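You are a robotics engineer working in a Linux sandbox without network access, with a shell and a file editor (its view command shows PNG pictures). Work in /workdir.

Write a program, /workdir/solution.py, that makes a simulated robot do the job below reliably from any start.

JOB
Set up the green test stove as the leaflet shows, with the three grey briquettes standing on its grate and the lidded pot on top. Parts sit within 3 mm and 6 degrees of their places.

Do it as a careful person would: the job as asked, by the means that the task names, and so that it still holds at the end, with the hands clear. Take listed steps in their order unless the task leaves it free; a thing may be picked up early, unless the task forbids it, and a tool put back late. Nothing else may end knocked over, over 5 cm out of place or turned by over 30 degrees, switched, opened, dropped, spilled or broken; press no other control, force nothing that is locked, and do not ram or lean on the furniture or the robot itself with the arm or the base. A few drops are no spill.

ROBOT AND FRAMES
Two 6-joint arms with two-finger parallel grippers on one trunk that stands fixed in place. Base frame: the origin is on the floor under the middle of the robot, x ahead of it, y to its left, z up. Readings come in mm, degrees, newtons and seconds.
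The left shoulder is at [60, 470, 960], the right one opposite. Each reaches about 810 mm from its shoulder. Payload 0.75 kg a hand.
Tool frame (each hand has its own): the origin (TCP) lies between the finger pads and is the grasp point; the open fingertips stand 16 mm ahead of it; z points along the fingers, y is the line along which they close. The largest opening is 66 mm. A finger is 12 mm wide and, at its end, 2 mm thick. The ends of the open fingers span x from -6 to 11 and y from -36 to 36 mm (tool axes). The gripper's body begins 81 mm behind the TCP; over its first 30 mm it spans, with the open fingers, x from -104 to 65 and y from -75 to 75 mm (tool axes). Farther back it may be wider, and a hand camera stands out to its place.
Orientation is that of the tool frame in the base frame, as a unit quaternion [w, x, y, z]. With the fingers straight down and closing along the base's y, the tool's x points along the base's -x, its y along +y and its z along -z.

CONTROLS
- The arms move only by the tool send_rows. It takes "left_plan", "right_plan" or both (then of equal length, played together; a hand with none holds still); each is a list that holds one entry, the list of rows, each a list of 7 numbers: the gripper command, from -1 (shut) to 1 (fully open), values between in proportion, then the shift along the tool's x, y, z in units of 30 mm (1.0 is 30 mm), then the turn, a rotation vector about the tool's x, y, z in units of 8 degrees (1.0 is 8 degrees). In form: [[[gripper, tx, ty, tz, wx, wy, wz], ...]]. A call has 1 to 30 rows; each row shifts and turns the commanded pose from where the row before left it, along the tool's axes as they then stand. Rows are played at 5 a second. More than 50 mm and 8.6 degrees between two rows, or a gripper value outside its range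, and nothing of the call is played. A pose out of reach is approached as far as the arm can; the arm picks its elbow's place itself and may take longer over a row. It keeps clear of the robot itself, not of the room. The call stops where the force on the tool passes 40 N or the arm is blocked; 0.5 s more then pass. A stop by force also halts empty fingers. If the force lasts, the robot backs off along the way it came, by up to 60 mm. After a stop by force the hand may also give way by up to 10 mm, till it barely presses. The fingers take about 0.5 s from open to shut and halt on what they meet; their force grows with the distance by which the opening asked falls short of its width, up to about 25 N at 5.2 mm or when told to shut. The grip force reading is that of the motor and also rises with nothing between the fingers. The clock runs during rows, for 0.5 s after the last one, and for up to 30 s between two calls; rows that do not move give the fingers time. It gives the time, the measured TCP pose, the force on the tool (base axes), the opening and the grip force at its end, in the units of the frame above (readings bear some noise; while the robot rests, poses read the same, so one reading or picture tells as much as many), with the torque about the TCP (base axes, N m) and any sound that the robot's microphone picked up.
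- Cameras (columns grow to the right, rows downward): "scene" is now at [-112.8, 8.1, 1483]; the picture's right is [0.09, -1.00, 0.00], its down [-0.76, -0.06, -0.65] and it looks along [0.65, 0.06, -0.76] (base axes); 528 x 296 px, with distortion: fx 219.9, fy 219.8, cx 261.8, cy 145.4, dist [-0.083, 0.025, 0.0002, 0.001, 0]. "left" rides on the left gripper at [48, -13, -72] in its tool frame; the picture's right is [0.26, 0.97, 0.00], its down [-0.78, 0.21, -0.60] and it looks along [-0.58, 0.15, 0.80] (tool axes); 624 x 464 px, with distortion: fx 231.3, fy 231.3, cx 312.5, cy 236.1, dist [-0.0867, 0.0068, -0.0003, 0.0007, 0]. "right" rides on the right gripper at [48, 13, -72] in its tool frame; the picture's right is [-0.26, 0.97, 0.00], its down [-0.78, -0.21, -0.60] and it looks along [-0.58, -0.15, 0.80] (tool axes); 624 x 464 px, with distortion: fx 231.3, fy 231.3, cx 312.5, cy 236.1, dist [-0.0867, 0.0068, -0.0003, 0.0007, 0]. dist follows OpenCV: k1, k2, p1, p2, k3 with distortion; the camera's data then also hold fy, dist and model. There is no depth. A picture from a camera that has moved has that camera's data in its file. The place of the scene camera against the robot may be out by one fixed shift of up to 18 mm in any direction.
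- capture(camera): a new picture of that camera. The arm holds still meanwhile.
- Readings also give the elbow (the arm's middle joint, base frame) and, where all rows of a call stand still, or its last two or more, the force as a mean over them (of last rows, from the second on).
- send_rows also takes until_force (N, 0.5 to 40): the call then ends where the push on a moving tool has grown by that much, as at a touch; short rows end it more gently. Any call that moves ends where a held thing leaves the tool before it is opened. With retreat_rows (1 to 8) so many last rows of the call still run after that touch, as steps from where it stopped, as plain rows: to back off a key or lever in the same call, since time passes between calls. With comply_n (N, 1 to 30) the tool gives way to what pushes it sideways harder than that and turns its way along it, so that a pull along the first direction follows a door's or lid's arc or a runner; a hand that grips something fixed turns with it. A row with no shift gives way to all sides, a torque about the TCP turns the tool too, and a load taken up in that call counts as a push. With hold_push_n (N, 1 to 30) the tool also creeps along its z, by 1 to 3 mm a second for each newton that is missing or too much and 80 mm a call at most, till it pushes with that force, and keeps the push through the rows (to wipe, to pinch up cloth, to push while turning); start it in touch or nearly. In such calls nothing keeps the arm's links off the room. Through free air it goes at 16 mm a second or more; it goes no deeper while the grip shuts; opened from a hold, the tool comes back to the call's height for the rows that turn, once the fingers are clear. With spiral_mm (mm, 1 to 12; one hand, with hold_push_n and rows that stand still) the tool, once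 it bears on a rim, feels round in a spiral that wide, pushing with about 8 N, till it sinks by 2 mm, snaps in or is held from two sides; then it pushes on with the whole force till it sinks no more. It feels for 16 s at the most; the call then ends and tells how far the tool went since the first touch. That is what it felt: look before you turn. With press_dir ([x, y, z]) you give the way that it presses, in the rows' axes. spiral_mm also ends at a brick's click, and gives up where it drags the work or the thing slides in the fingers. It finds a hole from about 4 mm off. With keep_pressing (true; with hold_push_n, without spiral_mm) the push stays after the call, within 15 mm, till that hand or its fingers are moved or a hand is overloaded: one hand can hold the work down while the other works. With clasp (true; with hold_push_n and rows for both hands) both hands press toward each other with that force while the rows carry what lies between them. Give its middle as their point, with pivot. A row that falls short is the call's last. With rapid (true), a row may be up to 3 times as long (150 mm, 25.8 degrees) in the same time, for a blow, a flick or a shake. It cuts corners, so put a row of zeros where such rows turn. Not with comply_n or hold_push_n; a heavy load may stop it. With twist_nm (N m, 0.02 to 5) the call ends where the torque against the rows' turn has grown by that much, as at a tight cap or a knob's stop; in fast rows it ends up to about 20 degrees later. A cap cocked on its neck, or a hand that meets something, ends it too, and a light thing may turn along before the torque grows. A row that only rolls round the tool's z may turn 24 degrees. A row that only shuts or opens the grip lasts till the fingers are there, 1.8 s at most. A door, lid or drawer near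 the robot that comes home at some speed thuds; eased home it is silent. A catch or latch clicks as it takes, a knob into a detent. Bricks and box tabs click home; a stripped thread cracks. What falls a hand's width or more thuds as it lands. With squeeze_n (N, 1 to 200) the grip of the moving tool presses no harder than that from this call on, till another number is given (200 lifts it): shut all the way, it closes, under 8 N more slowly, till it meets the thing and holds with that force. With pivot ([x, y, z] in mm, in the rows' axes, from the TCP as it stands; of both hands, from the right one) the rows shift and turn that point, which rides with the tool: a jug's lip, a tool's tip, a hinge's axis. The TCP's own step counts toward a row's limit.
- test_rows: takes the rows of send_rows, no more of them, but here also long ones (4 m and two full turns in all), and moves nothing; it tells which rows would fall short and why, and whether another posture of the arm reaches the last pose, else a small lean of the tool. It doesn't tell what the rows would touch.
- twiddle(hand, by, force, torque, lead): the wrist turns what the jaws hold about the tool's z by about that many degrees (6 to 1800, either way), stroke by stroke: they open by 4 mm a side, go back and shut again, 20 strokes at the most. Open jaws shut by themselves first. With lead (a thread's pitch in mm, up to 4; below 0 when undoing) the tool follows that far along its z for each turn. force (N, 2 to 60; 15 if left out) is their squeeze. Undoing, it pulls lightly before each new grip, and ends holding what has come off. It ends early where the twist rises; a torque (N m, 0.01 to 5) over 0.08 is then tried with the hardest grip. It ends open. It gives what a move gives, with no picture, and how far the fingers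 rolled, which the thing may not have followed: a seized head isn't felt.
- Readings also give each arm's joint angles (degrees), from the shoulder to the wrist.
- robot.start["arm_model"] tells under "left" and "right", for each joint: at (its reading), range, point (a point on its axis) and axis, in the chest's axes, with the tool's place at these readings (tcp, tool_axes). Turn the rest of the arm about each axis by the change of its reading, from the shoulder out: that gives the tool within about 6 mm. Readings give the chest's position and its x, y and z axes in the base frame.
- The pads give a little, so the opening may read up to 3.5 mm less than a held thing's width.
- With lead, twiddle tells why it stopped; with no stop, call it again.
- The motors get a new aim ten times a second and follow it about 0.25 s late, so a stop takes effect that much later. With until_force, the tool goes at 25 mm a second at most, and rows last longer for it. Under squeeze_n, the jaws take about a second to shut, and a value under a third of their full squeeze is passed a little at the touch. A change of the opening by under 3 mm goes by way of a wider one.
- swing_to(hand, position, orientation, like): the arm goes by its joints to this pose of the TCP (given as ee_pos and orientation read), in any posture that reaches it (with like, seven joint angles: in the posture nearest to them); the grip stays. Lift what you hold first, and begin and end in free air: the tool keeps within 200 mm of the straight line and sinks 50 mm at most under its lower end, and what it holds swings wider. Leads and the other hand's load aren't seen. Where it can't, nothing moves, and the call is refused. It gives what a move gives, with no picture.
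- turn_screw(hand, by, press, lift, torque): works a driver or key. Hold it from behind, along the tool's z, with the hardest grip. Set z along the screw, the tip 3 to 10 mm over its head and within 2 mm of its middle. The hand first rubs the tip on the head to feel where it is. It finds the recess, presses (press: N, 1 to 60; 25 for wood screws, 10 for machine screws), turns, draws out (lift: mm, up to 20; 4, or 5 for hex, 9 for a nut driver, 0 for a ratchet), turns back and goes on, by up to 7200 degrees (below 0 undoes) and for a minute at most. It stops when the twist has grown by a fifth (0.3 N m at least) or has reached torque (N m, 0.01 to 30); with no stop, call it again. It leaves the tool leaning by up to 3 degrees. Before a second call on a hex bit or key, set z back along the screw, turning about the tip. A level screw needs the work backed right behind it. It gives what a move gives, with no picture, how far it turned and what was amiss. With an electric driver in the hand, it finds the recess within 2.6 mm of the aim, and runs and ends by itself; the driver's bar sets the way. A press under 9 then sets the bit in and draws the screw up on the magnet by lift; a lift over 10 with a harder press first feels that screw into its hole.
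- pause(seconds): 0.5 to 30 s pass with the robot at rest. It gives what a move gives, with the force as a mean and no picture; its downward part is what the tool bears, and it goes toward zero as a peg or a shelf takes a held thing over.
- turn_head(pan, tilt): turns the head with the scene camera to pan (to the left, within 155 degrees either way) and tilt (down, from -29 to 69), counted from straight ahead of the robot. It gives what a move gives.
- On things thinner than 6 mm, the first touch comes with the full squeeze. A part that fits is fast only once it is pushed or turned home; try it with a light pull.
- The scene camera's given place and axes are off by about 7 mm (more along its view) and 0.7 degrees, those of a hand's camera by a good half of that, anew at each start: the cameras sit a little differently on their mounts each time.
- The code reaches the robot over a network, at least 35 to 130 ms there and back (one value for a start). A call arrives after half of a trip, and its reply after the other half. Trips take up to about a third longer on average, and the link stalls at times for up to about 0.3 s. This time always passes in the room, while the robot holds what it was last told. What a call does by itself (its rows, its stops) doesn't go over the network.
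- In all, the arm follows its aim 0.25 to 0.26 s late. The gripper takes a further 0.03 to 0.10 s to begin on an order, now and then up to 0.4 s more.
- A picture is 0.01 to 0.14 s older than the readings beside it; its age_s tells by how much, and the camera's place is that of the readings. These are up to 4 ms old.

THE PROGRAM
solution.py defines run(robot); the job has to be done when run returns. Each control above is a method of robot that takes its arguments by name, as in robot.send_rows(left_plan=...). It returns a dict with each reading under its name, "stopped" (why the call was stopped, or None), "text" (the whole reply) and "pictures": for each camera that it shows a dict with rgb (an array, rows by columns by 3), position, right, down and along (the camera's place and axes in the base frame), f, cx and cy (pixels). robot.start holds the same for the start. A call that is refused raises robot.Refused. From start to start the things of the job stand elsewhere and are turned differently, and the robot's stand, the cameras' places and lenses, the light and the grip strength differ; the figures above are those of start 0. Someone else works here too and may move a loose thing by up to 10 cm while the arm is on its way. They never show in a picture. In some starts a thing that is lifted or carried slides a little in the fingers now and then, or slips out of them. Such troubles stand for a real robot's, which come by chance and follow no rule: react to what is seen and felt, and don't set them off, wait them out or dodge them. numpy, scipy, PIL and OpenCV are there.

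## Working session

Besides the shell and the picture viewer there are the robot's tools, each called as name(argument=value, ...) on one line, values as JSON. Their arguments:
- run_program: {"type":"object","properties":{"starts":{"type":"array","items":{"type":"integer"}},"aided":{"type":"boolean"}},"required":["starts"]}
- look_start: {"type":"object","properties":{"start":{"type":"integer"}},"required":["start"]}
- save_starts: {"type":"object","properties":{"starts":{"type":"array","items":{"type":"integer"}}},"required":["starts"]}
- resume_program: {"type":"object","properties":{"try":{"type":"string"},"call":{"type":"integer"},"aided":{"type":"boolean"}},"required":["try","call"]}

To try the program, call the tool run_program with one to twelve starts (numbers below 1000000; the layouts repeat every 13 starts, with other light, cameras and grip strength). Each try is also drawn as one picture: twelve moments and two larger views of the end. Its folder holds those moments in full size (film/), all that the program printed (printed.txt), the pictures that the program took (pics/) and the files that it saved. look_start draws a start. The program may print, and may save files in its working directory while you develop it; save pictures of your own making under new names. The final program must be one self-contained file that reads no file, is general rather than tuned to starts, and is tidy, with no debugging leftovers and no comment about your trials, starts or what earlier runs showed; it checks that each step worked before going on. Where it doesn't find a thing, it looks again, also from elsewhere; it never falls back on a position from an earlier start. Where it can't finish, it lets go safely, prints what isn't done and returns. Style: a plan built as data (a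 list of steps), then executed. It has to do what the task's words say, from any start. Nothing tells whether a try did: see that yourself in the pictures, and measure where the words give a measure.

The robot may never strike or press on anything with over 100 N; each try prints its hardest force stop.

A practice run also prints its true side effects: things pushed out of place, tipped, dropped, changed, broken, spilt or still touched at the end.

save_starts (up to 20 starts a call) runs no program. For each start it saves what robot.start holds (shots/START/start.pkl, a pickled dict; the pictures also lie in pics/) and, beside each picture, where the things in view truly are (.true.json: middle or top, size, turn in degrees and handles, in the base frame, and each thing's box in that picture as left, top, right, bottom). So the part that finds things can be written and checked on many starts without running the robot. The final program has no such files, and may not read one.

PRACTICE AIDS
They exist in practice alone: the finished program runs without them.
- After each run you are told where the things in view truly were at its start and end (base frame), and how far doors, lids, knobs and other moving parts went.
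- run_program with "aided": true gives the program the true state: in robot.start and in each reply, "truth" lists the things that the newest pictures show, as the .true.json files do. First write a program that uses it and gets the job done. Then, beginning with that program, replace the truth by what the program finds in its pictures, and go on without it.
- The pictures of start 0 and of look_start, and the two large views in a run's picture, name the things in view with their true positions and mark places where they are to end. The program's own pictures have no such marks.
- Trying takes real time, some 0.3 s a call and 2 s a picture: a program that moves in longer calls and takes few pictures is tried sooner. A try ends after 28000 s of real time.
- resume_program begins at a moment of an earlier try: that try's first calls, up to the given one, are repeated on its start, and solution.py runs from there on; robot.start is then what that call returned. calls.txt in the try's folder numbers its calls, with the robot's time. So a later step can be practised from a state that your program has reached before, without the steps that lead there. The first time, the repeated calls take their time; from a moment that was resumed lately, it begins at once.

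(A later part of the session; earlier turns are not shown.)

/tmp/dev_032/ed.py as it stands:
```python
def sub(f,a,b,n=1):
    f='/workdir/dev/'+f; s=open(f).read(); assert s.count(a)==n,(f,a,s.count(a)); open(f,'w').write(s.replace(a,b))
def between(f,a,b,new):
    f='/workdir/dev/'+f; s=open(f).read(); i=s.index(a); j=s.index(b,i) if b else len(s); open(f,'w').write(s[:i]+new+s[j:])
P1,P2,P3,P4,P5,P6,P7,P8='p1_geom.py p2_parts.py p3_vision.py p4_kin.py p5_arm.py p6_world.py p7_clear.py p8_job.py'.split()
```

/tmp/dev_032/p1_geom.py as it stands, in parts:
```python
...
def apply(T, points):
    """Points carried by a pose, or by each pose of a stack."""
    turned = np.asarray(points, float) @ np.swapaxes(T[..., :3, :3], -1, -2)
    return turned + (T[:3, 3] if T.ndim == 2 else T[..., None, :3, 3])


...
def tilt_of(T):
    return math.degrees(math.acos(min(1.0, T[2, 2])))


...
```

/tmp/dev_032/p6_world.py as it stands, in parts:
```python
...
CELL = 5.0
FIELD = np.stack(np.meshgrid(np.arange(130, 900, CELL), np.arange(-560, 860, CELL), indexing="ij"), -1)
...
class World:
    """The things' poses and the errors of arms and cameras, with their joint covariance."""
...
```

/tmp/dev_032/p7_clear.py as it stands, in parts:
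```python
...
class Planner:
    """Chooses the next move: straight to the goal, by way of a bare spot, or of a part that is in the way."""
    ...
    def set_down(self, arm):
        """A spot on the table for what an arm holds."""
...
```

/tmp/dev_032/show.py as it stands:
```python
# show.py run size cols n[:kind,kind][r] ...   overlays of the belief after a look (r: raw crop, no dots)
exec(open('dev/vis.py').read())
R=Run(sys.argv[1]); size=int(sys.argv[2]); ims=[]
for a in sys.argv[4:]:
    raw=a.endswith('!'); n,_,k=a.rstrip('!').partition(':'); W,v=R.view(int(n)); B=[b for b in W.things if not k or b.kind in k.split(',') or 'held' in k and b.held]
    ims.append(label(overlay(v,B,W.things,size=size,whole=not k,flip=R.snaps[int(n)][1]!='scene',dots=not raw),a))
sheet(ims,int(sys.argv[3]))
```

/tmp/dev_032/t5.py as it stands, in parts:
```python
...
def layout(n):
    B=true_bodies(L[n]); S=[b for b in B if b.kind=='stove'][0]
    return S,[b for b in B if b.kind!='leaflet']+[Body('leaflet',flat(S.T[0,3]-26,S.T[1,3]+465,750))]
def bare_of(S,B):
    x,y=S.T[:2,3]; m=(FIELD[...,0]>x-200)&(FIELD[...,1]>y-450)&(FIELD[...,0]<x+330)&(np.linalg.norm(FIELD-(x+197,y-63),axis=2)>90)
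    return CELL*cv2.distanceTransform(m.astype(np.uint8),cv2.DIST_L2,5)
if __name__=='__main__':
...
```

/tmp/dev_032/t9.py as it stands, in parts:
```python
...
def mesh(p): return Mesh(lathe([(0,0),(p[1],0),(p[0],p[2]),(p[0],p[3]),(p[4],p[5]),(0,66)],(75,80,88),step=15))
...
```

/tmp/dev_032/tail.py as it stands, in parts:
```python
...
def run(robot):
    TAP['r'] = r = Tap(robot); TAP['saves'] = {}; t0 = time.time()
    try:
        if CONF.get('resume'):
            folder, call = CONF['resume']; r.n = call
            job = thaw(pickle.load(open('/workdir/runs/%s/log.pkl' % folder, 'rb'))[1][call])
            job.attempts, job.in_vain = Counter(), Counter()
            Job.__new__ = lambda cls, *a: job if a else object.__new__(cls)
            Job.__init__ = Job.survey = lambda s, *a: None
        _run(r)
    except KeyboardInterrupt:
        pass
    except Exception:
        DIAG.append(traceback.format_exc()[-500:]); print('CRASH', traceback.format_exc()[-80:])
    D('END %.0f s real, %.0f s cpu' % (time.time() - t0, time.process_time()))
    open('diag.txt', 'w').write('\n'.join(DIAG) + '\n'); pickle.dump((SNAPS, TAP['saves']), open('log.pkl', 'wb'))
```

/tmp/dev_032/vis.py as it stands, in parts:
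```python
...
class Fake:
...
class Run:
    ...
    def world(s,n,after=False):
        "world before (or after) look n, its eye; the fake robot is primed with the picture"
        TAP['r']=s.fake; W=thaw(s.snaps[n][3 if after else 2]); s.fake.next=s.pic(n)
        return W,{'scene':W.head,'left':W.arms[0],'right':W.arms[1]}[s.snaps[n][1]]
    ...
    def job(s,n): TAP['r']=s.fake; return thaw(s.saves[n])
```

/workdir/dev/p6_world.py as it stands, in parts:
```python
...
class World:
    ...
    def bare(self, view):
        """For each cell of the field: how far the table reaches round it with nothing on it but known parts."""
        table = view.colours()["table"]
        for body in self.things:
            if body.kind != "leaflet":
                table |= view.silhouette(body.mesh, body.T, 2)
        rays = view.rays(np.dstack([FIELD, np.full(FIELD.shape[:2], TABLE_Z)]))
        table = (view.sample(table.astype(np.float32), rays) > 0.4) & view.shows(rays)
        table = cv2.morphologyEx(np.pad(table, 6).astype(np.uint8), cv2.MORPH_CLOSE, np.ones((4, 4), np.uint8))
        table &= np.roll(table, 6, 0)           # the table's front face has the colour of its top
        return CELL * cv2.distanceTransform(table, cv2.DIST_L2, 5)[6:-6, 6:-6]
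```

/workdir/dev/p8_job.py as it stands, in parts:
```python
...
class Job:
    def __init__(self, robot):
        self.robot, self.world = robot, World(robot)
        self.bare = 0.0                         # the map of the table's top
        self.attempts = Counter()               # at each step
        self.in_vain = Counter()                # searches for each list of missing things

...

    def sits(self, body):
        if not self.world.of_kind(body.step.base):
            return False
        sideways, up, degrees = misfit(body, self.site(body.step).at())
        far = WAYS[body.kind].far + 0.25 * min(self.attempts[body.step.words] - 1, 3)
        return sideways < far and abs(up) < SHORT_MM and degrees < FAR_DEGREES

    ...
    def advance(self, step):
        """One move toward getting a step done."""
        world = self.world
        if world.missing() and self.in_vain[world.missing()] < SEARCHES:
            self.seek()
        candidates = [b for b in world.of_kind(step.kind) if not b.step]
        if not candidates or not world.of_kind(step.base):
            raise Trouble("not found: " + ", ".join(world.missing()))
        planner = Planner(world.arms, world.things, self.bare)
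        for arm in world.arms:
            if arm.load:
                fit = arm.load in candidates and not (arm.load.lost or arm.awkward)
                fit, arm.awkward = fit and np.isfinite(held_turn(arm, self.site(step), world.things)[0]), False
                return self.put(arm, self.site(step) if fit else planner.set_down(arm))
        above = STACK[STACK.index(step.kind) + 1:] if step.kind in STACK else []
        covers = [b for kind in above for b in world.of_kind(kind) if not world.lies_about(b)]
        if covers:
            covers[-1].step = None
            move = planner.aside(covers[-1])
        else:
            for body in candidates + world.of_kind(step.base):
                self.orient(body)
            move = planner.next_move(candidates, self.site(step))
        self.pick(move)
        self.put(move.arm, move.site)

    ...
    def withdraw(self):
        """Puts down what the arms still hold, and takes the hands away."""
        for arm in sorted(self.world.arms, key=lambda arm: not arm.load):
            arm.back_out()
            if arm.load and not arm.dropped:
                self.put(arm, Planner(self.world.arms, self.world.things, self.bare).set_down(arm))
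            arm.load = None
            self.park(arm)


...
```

View /workdir/pics/m.png

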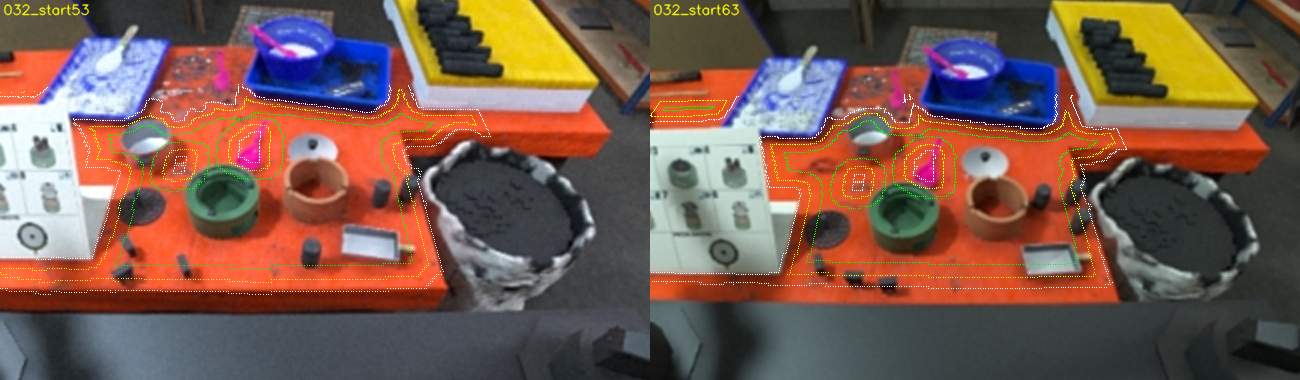

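```bash
cd /workdir && cat > /tmp/e.py <<'E'
exec(open('dev/ed.py').read())
between(P6,"        table &= np.roll(table, 6, 0)",None,'''        return CELL * cv2.distanceTransform(table, cv2.DIST_L2, 5)[6:-6, 6:-6]

    def footing(self):
        """The same for the area that the things stand round, which alone is sure to be the table's top and not its side."""
        feet = [apply(b.T, 0.5 * b.mesh.quads.reshape(-1, 3))[:, :2] for b in self.things if tilt_of(b.T) < 45]
        hull = cv2.convexHull(np.round((np.concatenate(feet) - FIELD[0, 0])[:, ::-1] / CELL).astype(np.int32))
        return 2.5 * CELL * cv2.distanceTransform(cv2.fillConvexPoly(np.zeros(FIELD.shape[:2], np.uint8), hull, 1), cv2.DIST_L2, 5)
''')
sub(P8,'''        self.bare = 0.0                         # the map of the table's top
''','''        self.bare, self.footing = 0.0, None     # maps of the table's top
''')
sub(P8,"        planner = Planner(world.arms, world.things, self.bare)\n","        planner = self.planner()\n")
sub(P8,"Planner(self.world.arms, self.world.things, self.bare).set_down(arm)","self.planner().set_down(arm)")
sub(P8,'''    def sits(self, body):''','''    def planner(self):
        if self.footing is None:
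            self.footing = self.world.footing()
        return Planner(self.world.arms, self.world.things, np.minimum(self.bare, self.footing))

    def sits(self, body):''')
sub('t5.py',"    return CELL*cv2.distanceTransform(m.astype(np.uint8),cv2.DIST_L2,5)","""    if not hasattr(S,'foot'): W=World(Fake(st)); W.things=layout(n)[1]; S.foot=W.footing()
    return np.minimum(S.foot,CELL*cv2.distanceTransform(m.astype(np.uint8),cv2.DIST_L2,5))""")
sub('tail.py',"job.attempts, job.in_vain = Counter(), Counter()","job.attempts, job.in_vain, job.footing = Counter(), Counter(), getattr(job, 'footing', None)")
E
python3 /tmp/e.py; export OMP_NUM_THREADS=1; python3 dev/t10.py "" 0 1 2 3 4 5 > /tmp/r.txt & python3 dev/t10.py "" 6 7 8 9 10 11 12 > /tmp/r2.txt; wait; cat /tmp/r.txt /tmp/r2.txt | sed 's/\[[^]]*\]//g' | awk '{o=$1; for(i=2;i<=NF;i++) if($i~/>|NONE|ri:|po:/) o=o" "$i; print o, $NF}'; python3 dev/show.py 032_start63 420 3 56:pan,stove 72:pan,stove 76:pan,stove 56:pan! 72:pan! 76:pan! >/dev/null
```

```text
0 br:R0/0>(340,-140) ri:R20/20>(325,-30) ri:L20/10 po:L35/8 7s
1 br:R20/1>(305,70) br:R0/7>(320,-30) ri:R20/22>(335,-30) ri:L20/11 po:L20/3 7s
2 br:R0/1>(340,-145) re:R10/1>(300,25) br:R0/7>(305,-35) ri:R10/25>(345,-60) ri:L30/16 po:L30/6 11s
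3 re:R0/0>(275,-115) br:R0/7>(255,-50) ri:R0/24>(280,-90) ri:L30/15 re:R0/8>(270,-55) po:L0/1 10s
4 br:R10/8>(360,-70) ri:R45/32 re:L10/20>(355,-5) po:L55/33 5s
5 br:R10/1>(405,-60) br:R0/7>(320,-30) ri:R30/26>(340,-40) ri:L30/13 po:L10/5 8s
6 pa:R0/11>(275,-30) br:R0/6>(265,-5) br:R0/7>(260,-30) ri:R20/15>(275,0) ri:L0/4 po:L0/1 li:R30/7>(275,0) 8s
7 br:R0/1>(370,-115) ri:R20/21>(330,-30) ri:L20/10 po:L40/10 7s
8 br:R0/1>(390,-100) br:R30/3>(340,100) re:L0/3e>(405,205) br:R10/7>(365,0) ri:R40/28>(375,0) ri:L20/10 re:NONE po:L35/11e li:R50/11>(375,-30) 29s
9 re:R0/1>(380,-115) br:R0/7>(310,-30) ri:R20/22>(325,-30) ri:L20/10 re:R0/9>(335,-60) po:L35/10e 8s
10 br:R0/1>(405,-65) ri:R10/23>(340,-45) ri:L30/13 po:L40/11 8s
11 br:R0/7>(260,-30) ri:R30/17 po:L25/9e 4s
12 pa:L25/10>(370,0) br:R10/7>(365,-5) br:R10/7>(365,0) ri:R30/29>(380,-30) ri:L30/15 po:L35/29>(380,-15) po:L20/2 li:R40/9>(390,-75) 6s
```

View /workdir/pics/m.png

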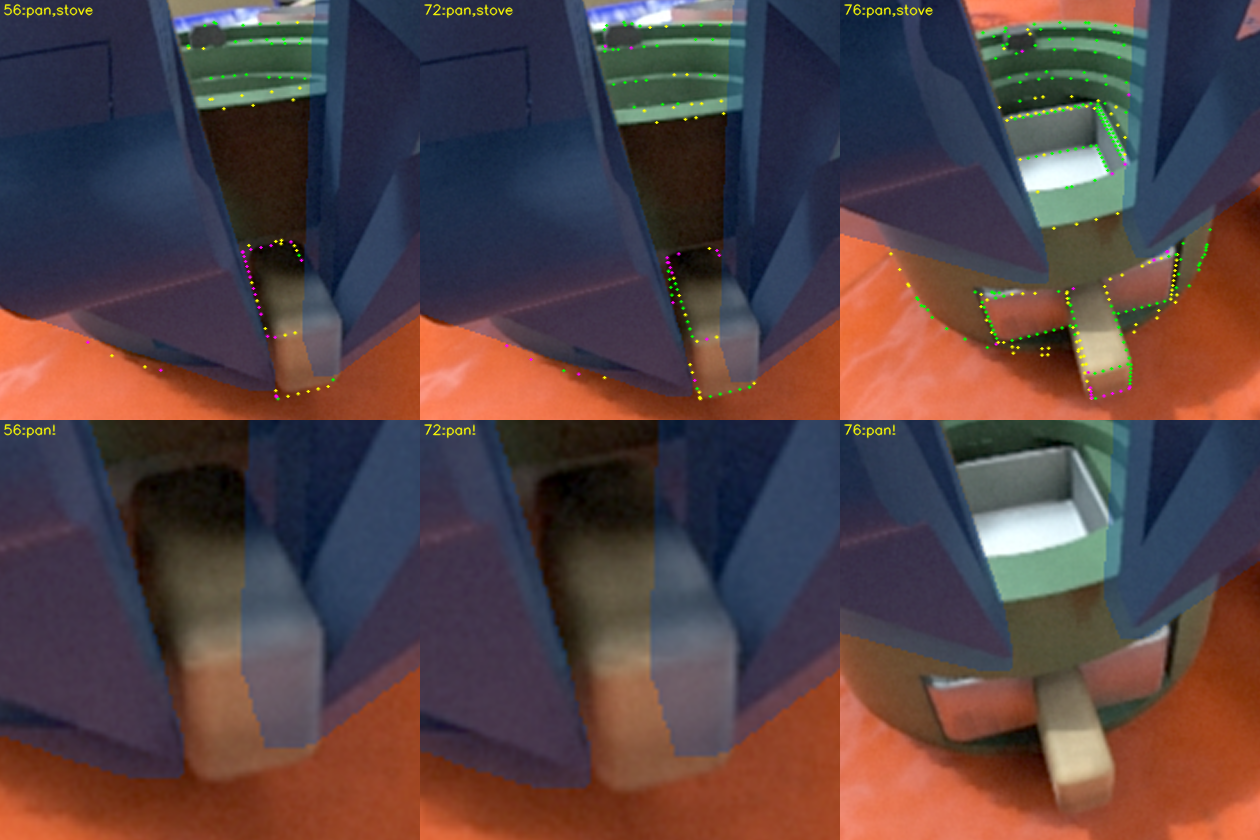

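```bash
cd /workdir; wc -l dev/p*.py; ls runs | tail -20
```

```text
## trunk plate: x<180, z<848 incl. robot margin (all y)
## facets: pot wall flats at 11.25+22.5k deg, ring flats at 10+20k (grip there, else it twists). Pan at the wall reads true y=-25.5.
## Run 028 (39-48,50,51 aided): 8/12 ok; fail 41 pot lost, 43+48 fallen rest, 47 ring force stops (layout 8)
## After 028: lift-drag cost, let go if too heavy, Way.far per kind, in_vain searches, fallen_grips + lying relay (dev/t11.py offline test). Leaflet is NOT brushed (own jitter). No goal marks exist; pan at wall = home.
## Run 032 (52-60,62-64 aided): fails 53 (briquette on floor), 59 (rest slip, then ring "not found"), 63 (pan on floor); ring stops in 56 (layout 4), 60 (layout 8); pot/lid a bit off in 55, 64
  173 dev/p1_geom.py
   78 dev/p2_parts.py
  287 dev/p3_vision.py
   61 dev/p4_kin.py
  196 dev/p5_arm.py
  299 dev/p6_world.py
  310 dev/p7_clear.py
  441 dev/p8_job.py
 1845 total
028_start46
028_start47
028_start48
028_start50
028_start51
029_start47
030_start43
031_start43
032_start52
032_start53
032_start54
032_start55
032_start56
032_start57
032_start58
032_start59
032_start60
032_start62
032_start63
032_start64
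```

```bash
cd /workdir; cat dev/p8_job.py
```

```text
# ---------------------------------------------------------------- the plan

def swung(x, y, z, axis, degrees, pivot):
    """A shift, with a turn about a point of the part."""
    return pose(np.add(pivot, (x, y, z)), rot(axis, degrees)) @ pose(np.negative(pivot))


# The pan, the grate and the rests have about a millimetre of play. They go in askew with one edge leading, are brought
# to bear on that side, and are then straightened.
PAN_WAY = [swung(x, y, z, "z", yaw, (0, 69.5, 0)) for x, y, z, yaw in (
    (-3.5, -132, 80, 8), (-3.5, -132, 35, 8), (-3.5, -129, 4, 8), (-3.5, -116, 4, 8), (-3.5, -111.5, 4, 8), (3.5, -111, 3.5, 8),
    (3, -104, 3.3, 7), (1.5, -97, 3, 4.5), (0, -80, 2.5, 1), (0, -45, 2, 0), (0, -5, 0.5, 0), (0, 1.7, -1, 0))]
GRATE_WAY = [swung(0, y, z, "x", -roll, (0, 0, 0)) for y, z, roll in (
    (0, 70, 0), (-2, 35, 9), (-2, 22, 9), (-1.5, 16, 9), (4, 14, 9), (3.5, 8, 4), (2, 2, 0), (0.5, -3, 0))]
REST_WAY = [swung(0, y, z, "x", -roll, (0, 0, CROTCH_Z)) for y, z, roll in (
    (0, 60, 0), (-3, 28, 8), (-3, 11, 8), (-3, 3, 8), (5, 2.5, 8), (1, -5, 0))]

# A Way leads a part to its place. The part may lag by give mm as it goes in; further tries are shifted by multiples of dither;
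# it is let go only when within so many mm of the place, and set anew if it is then seen farther off than far.
Way = namedtuple("Way", "approach insertion give dither within far")
WAYS = {
    "pan": Way(PAN_WAY[:3], PAN_WAY[3:], 3.5, (0, 0, 1.8), 2.0, 2.8),
    "grate": Way(GRATE_WAY[:2], GRATE_WAY[2:], 3.5, (1.2, 0, 0), 3.0, 3.0),
    "briquette": Way(upward(80, 45, 14), upward(2, -2.5), 3.5, (0, 0, 0), 1.1, 1.8),
    "ring": Way(upward(80, 45, 15), upward(7, 1, -3.5), 3.5, (0.7, 0.7, 0), 3.0, 3.0),
    "rest": Way(REST_WAY[:2], REST_WAY[2:], 9.0, (0.8, -1.2, 0), 3.0, 3.0),
    "pot": Way(upward(45, 12), upward(2, -2.5), 3.5, (0, 0, 0), 1.1, 1.8),
    "lid": Way(upward(45, 16), upward(8, 1, -2.5), 3.5, (0.7, 0.7, 0), 2.0, 3.3),
}

Step = namedtuple("Step", "words kind base place")      # place is the part's pose on its base
PLAN = [
    Step("slide the ash pan into the door", "pan", "stove", flat(0, -24, SILL_Z)),
    Step("lay the grate in its recess", "grate", "stove", flat(0, 0, LEDGE_Z)),
    *[Step(f"stand the {which} briquette on the grate", "briquette", "stove", flat(0, 0, 0, angle) @ flat(28, 0, LEDGE_Z + GRATE_T))
      for which, angle in (("first", 30), ("second", 270), ("third", 150))],
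    Step("set the fire ring on the keys", "ring", "stove", flat(0, 0, SEAT_Z)),
    *[Step(f"set the {which} pot rest in its notch", "rest", "ring", flat(0, 0, 0, angle) @ flat(RING_MID, 0, NOTCH_Z - CROTCH_Z))
      for which, angle in zip(("first", "second", "third"), THIRDS)],
    Step("set the pot on the rests", "pot", "stove", flat(0, 0, SEAT_Z + NOTCH_Z - CROTCH_Z + REST_H)),
    Step("put the lid on the pot", "lid", "pot", flat(0, 0, POT_H - LIP_Z)),
]
STACK = ["grate", "briquette", "ring", "rest", "pot", "lid"]        # each of these covers those before it


# ---------------------------------------------------------------- carrying it out

PARK = {"left": pose((300, 560, 1130), pointing(20, 10)), "right": pose((300, -560, 1130), pointing(-20, 10))}
READY = {"left": pose((350, 250, 1110), pointing(-35, 15)), "right": pose((350, -250, 1110), pointing(35, 15))}
HEAD_AIMS = [(0, 50), (18, 42), (-18, 42), (0, 62)]
TABLE_AIMS = [(x, y, TABLE_Z) for x in (350, 550) for y in (-250, 220, 0)]
FAR_DEGREES = 4.0                               # a part that is turned by more than this is set anew
SHORT_MM = 3.5                                  # a part that stays this far short of its place is not home
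ABSENT = 0.27                                   # a thing whose edges match less than this is not there
ATTEMPTS, SEARCHES = 12, 2
TRIES = [(1, 0), (1, 1), (1.2, -1), (1.4, 0), (1.7, 2)]     # at putting a part in: lenience and dither


def misfit(body, T):
    """How far a thing is from a pose, its symmetry aside: mm sideways, mm up, degrees."""
    local, period = inv(T) @ body.T, LOOKS[body.kind].period
    return norm(local[:2, 3]), local[2, 3], max(tilt_of(local), abs(wrap(yaw_of(local), period)) if period else 0)


def seated(body, T):
    """A thing's pose, level and at the height of a place, and with the equivalent yaw that is nearest to that place's."""
    local, period = inv(T) @ body.T, LOOKS[body.kind].period
    return T @ flat(*local[:2, 3], 0, wrap(yaw_of(local), period) if period else 0)


class Job:
    def __init__(self, robot):
        self.robot, self.world = robot, World(robot)
        self.bare, self.footing = 0.0, None     # maps of the table's top
        self.attempts = Counter()               # at each step
        self.in_vain = Counter()                # searches for each list of missing things

    # Getting about

    def travel(self, arm, T):
        for other in self.world.arms:
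            if other is not arm:
                self.park(other)
        goal = arm.solve(T)
        if not np.isfinite(goal).all():
            raise Trouble(f"a pose is out of the {arm.side} arm's reach")
        arm.follow(route(arm, goal, self.world.things, arm.solve(READY[arm.side])))
        arm.trail = [arm.q]

    def park(self, arm):
        goal = joints(arm.side, PARK[arm.side])
        if np.abs(goal - arm.q).max() > 5:
            arm.follow(route(arm, goal, self.world.things, arm.solve(READY[arm.side])))
            arm.trail = []

    def clear_view(self):
        """From the start pose, with nothing known yet: up, then out to the sides."""
        for arm in self.world.arms:
            high = arm.solve(raised(arm, arm.q, max(1.0, 1130 - arm.tool()[2, 3]), 0.1))
            arm.follow(np.r_[arm.arc(high), arm.arc(joints(arm.side, PARK[arm.side]), high)])

    # Looking

    def overview(self, pan, tilt):
        for arm in self.world.arms:
            self.park(arm)
        self.robot.turn_head(pan=pan, tilt=tilt)
        view = self.world.look(self.world.head)[0]
        self.world.census(view)
        self.bare = np.maximum(self.bare, self.world.bare(view))
        return view

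    def glance(self, arm):
        """Looks with a hand's camera. Loose parts that are plainly gone are forgotten, and missing ones are sought."""
        view = self.world.look(arm)[0]
        gone = [b for b in self.world.things if self.world.lies_about(b) and view.plain(b) and b.match < ABSENT]
        for body in gone:
            self.world.forget(body)
        self.world.census(view, ("stove", *GRIPS))
        return view, gone

    def inspect(self, target, distance, pitches=(0, 15, 30), headings=range(-180, 180, 15), arms=None):
        """Looks at a point with an empty hand's camera, from the easiest of some directions. Gives the picture, if any."""
        aim = pose((0.31 * distance - 48, 0, 72 - 0.95 * distance))
        options = [(arm, pose(target, pointing(h, p)) @ aim)
                   for arm in arms or self.world.arms if not arm.load for h in headings for p in pitches]
        for cost, i in sorted((strain(arm.solve(T)), i) for i, (arm, T) in enumerate(options)):
            arm, T = options[i]
            if np.isinf(cost):
                break
            balls = arm_balls(arm, arm.solve(T), 66)
            if min([headroom(arm, balls)] + [room(balls, b.kind, b.T) for b in self.world.things]) > 25:
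                self.travel(arm, T)
                if arm.opening < 60:
                    arm.jaws(66)
                return self.glance(arm)[0]
        return None

    def seek(self):
        """Looks with the head, then with the hands, from one place after another till nothing is missing."""
        wanted = self.world.missing()
        for aim in HEAD_AIMS:
            if self.world.missing():
                self.overview(*aim)
        for aim in TABLE_AIMS:
            if set(self.world.missing()) - {"leaflet"}:
                self.inspect(aim, 380)
        self.in_vain[wanted] += self.world.missing() == wanted

    def survey(self):
        """Finds the stove and the leaflet, and ties each hand's camera to the things."""
        self.clear_view()
        for aim in HEAD_AIMS:
            if {"stove", "leaflet"} & set(self.world.missing()):
                self.overview(*aim)
        for stove in self.world.of_kind("stove"):
            for arm in self.world.arms:
                self.inspect(stove.T[:3, 3] + (-40, math.copysign(130, SHOULDER[arm.side][1]), 0), 400, (15, 30), arms=[arm])

    def orient(self, body):
        """Looks at a nearly round thing from near by, from one side after another, till its yaw is sure."""
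        for side in (None, 0, -45, 45, -90, 90):
            if not body.sure:
                self.inspect(apply(body.T, (0, 0, 50)), 210, (20, 35), range(-60, 61, 15) if side is None else [side])

    def confirm(self, arm, *bodies):
        """Looks with an arm's camera, and gives up the move unless these things are about where they should be."""
        view, gone = self.glance(arm)
        for body in bodies:
            if not body.held and body not in gone:
                distinct = self.world.lies_about(body) or view.plain(body) and body.kind != "briquette"
                body.lost = body.seen > 40 and body.match < (0.48 if distinct else ABSENT)
        for body in gone + [b for b in bodies if b.lost]:
            raise Trouble(f"the {body.kind} is not where it was")

    def regain(self, body):
        """Looks again, from near by, for a thing that was not seen where it should be."""
        world = self.world
        if body.kind == "stove":
            world.relocate(world.head, self.overview(*HEAD_AIMS[0]))
            self.inspect(apply(body.T, (0, 0, 50)), 260)
            body.lost = body.match < 0.45
            if body.lost:
                raise Trouble("the stove was not found again")
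            return
        body.lost = False
        if world.lies_about(body):
            world.forget(body)
            self.inspect(np.r_[body.T[:2, 3], TABLE_Z], 280)
            return
        best = 0.0
        for pitches in ((10, 20), (35, 45), (0,)):
            world.reset(body, PUT_DOWN)
            view = self.inspect(apply(body.T, (0, 0, 30)), 190, pitches)
            if view:
                world.refit(view, body, body.T, ASTRAY)
                best = max(best, body.match)
            if best > 0.55:
                break
        if best < ABSENT:
            world.forget(body)
        elif body.step and not self.sits(body):
            body.step = None

    # Handling

    def pick(self, move):
        arm, thing, grip, site = move.arm, move.thing, move.grip, move.site
        planned = thing.T @ move.turn @ grip.T

        def aim(height):
            T = thing.T @ move.turn @ grip.T
            if norm(gap(planned, T)[:3]) > 12 or norm(gap(planned, T)[3:]) > 10:
                raise Trouble(f"the {thing.kind} lies otherwise than planned for")
            return shifted(T, (0, 0, height))

        if site.step and thing.kind == "pan":       # in hand, the pan hides the door
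            self.inspect(apply(site.base.T, (0, -75, 20)), 190, (20, 30), [yaw_of(site.base.T) + 90], [arm])
        self.travel(arm, aim(85))
        arm.jaws(grip.opening)
        self.confirm(arm, thing)
        arm.follow(arm.line(aim(38)))
        self.confirm(arm, thing)
        arm.settle(aim(38), 2.0)
        arm.trail.append(arm.q)
        arm.follow(arm.line(aim(0), 10), False)
        if arm.tool()[2, 3] > aim(0)[2, 3] + 5:
            thing.lost = True
            raise Trouble(f"the fingers met something on their way round the {thing.kind}")
        arm.settle(aim(0), 0.9, tries=3)
        arm.jaws(0)
        if not max(grip.width - 4.5, 0.25) < arm.opening < grip.width + 3:
            thing.lost = True
            raise Trouble(f"the jaws shut to {arm.opening:.1f} mm on the {thing.kind}")
        across = arm.tool()[:3, 1]
        thing.T = shifted(thing.T, across * (across @ gap(aim(0), arm.tool())[:3]))
        self.world.loosen_about(thing, pose(arm.tool()[:3, 3]), PINCHED)
        self.world.look(arm)
        arm.load, arm.width = thing, arm.opening
        arm.hold = arm.first_hold = inv(arm.camera()) @ thing.T
        arm.awkward, thing.held = False, True
        self.lift(arm)

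    def lift(self, arm):
        """Takes the load up; a pan that is in the door comes out the way it goes in."""
        stoves, stood, arm.trail = self.world.of_kind("stove"), arm.load.T, []
        if arm.load.kind == "pan" and stoves and norm(gap(stoves[0].T, arm.load.T)[:3]) < 100:
            arm.trail = list(arm.solve(self.site(PLAN[0]).at(np.array(PAN_WAY[:-2])) @ inv(arm.grasp())))
            arm.back_out()
        else:
            low, top = (shifted(arm.tool(), (0, 0, height)) for height in (25, 85))
            try:
                arm.follow(np.r_[arm.line(low, 8), arm.line(top, start=low)])
            except Stopped:
                if arm.tool()[2, 3] < low[2, 3] - 19:       # it is too heavy at this reach, and is left where it stands
                    self.release(arm, Site(stood))
                    arm.trail, arm.mishaps = [arm.solve(top)], arm.mishaps + 4 * [arm.q]
                raise
        self.glance(arm)

    def put(self, arm, site):
        thing, way, (cost, turn) = arm.load, site.way, held_turn(arm, site, self.world.things)
        if np.isinf(cost):
            raise Trouble(f"the {thing.kind} cannot be put there as it is held")
        watched, drift = [thing, site.base] if site.step else [], np.zeros(3)

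        def aim(stop, shift=(0, 0, 0)):
            return site.at(pose(shift) @ stop) @ turn @ inv(arm.grasp())

        self.travel(arm, aim(way.approach[0]))
        self.confirm(arm, *watched)
        for stop in way.approach[1:-1]:
            arm.follow(arm.line(aim(stop), 14))
            self.confirm(arm, *watched)
            arm.trail.append(arm.q)
        entry = len(arm.trail)
        for lenience, multiple in TRIES:
            shift = np.multiply(multiple, way.dither) - drift
            arm.settle(aim(way.approach[-1], shift), 2.0)
            self.confirm(arm, *watched)
            arm.settle(aim(way.approach[-1], shift), 0.7, arm.grasp()[:3, 3])
            home = self.insert(arm, site, [aim(stop, shift) for stop in (way.approach[-1], *way.insertion)])
            if not site.step or home and misfit(thing, site.at())[0] < lenience * way.within:
                break
            drift += 0.5 * home * (inv(site.at()) @ thing.T)[:3, 3] * (1, 1, 0)
            arm.back_out(entry)
        else:
            arm.awkward = site.base.lost = True
            raise Trouble(f"the {thing.kind} does not go in")
        self.release(arm, site)
        arm.follow(arm.line(shifted(arm.tool(), (0, 0, 60))))
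        self.review(arm, thing, site)

    def insert(self, arm, site, poses):
        """Leads the load from one pose of the tool through some more, stopping where it lags. Tells whether it got home."""
        onward = unit(site.at()[:3, 3] - site.at(site.way.approach[-1])[:3, 3])

        def short_of(T):
            return (T[:3, 3] - (arm.tool() @ arm.grasp())[:3, 3]) @ onward

        if site.step:
            self.world.jolt(self.world.assembly(), 0.3, 0.3)
        for last, T in zip(poses, poses[1:]):
            arm.trail.append(arm.q)
            try:
                arm.lead(arm.solve(last), arm.line(T, 6, last))
                hindered = min(short_of(T @ arm.grasp()), short_of(site.at())) > site.way.give
            except Stopped:
                hindered = True
            if hindered:
                break
        if short_of(site.at()) > SHORT_MM + 1.5:
            self.world.jolt(self.world.assembly(), 1.5, 1.5)
            return False
        self.world.look(arm)
        return short_of(site.at()) < SHORT_MM

    def release(self, arm, site):
        self.world.carry()
        thing, arm.load, arm.trail = arm.load, None, []
        thing.T, thing.held, thing.lost, thing.step = seated(thing, site.at()), False, False, site.step
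        self.world.reset(thing, PUT_DOWN)
        arm.jaws(arm.opening + LET_GO)

    def review(self, arm, thing, site):
        """Looks at what was put down, and at the parts that it may have shifted. What seems amiss is to be looked at again."""
        parts = [b for b in self.world.things if b is thing or b.step and site.step and b.kind in (thing.kind, site.step.base)]
        for body in parts:
            self.world.loosen(body, (0.5, 0.5, 0, 0, 0, 0.5))
        view = self.glance(arm)[0]
        for body in parts:
            if body.step and (body is thing or view.plain(body)):
                home = body.T
                self.world.refit(view, body, home, ASTRAY)
                body.lost = body.match < ABSENT or not self.sits(body)
                body.T = home

    # Working through the plan

    def site(self, step):
        return Site(step.place, self.world.of_kind(step.base)[0], step)

    def planner(self):
        if self.footing is None:
            self.footing = self.world.footing()
        return Planner(self.world.arms, self.world.things, np.minimum(self.bare, self.footing))

    def sits(self, body):
        if not self.world.of_kind(body.step.base):
            return False
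        sideways, up, degrees = misfit(body, self.site(body.step).at())
        far = WAYS[body.kind].far + 0.25 * min(self.attempts[body.step.words] - 1, 3)
        return sideways < far and abs(up) < SHORT_MM and degrees < FAR_DEGREES

    def undone(self, plan):
        return [step for step in plan if not any(b.step is step and not b.lost for b in self.world.things)]

    def recover(self, step):
        """After trouble: notes what was dropped, opens empty jaws, backs the hands out and looks for what is lost."""
        world = self.world
        for arm in world.arms:
            if arm.dropped:
                world.carry()
                thing, arm.load, arm.dropped = arm.load, None, False
                landing = self.site(step).at() if thing.kind == step.kind and world.of_kind(step.base) else np.eye(4)
                thing.T = seated(thing, landing if misfit(thing, landing)[0] < 30 else flat(0, 0, TABLE_Z))
                thing.held, thing.lost = False, True
            if not arm.load and arm.grip == -1:
                arm.jaws(arm.opening + 2 * LET_GO)
            arm.back_out()
        for body in sorted(world.things, key=lambda b: b.kind != "stove"):
            if body.lost and not body.held and body in world.things:
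                self.regain(body)

    def advance(self, step):
        """One move toward getting a step done."""
        world = self.world
        if world.missing() and self.in_vain[world.missing()] < SEARCHES:
            self.seek()
        candidates = [b for b in world.of_kind(step.kind) if not b.step]
        if not candidates or not world.of_kind(step.base):
            raise Trouble("not found: " + ", ".join(world.missing()))
        planner = self.planner()
        for arm in world.arms:
            if arm.load:
                fit = arm.load in candidates and not (arm.load.lost or arm.awkward)
                fit, arm.awkward = fit and np.isfinite(held_turn(arm, self.site(step), world.things)[0]), False
                return self.put(arm, self.site(step) if fit else planner.set_down(arm))
        above = STACK[STACK.index(step.kind) + 1:] if step.kind in STACK else []
        covers = [b for kind in above for b in world.of_kind(kind) if not world.lies_about(b)]
        if covers:
            covers[-1].step = None
            move = planner.aside(covers[-1])
        else:
            for body in candidates + world.of_kind(step.base):
                self.orient(body)
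            move = planner.next_move(candidates, self.site(step))
        self.pick(move)
        self.put(move.arm, move.site)

    def execute(self, plan):
        """Takes the first step that is not done, again and again."""
        while self.undone(plan):
            step = self.undone(plan)[0]
            self.attempts[step.words] += 1
            if self.attempts[step.words] > ATTEMPTS:
                raise Trouble("could not " + step.words)
            for arm in self.world.arms if self.attempts[step.words] == 1 else ():
                arm.mishaps = []
            try:
                self.recover(step)
                if next(iter(self.undone(plan)), None) is step:
                    self.advance(step)
            except Trouble as trouble:
                print(f"{step.words}: {trouble}")
                for arm in self.world.arms:
                    arm.mishaps.append(arm.q)

    def withdraw(self):
        """Puts down what the arms still hold, and takes the hands away."""
        for arm in sorted(self.world.arms, key=lambda arm: not arm.load):
            arm.back_out()
            if arm.load and not arm.dropped:
                self.put(arm, self.planner().set_down(arm))
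            arm.load = None
            self.park(arm)


def run(robot):
    job = Job(robot)
    for stage, tries in ((job.survey, 2), (lambda: job.execute(PLAN), 1), (job.withdraw, 4)):
        for _ in range(tries):
            try:
                stage()
                break
            except Trouble as trouble:
                print(trouble)
    for step in job.undone(PLAN):
        print("not done:", step.words)
```

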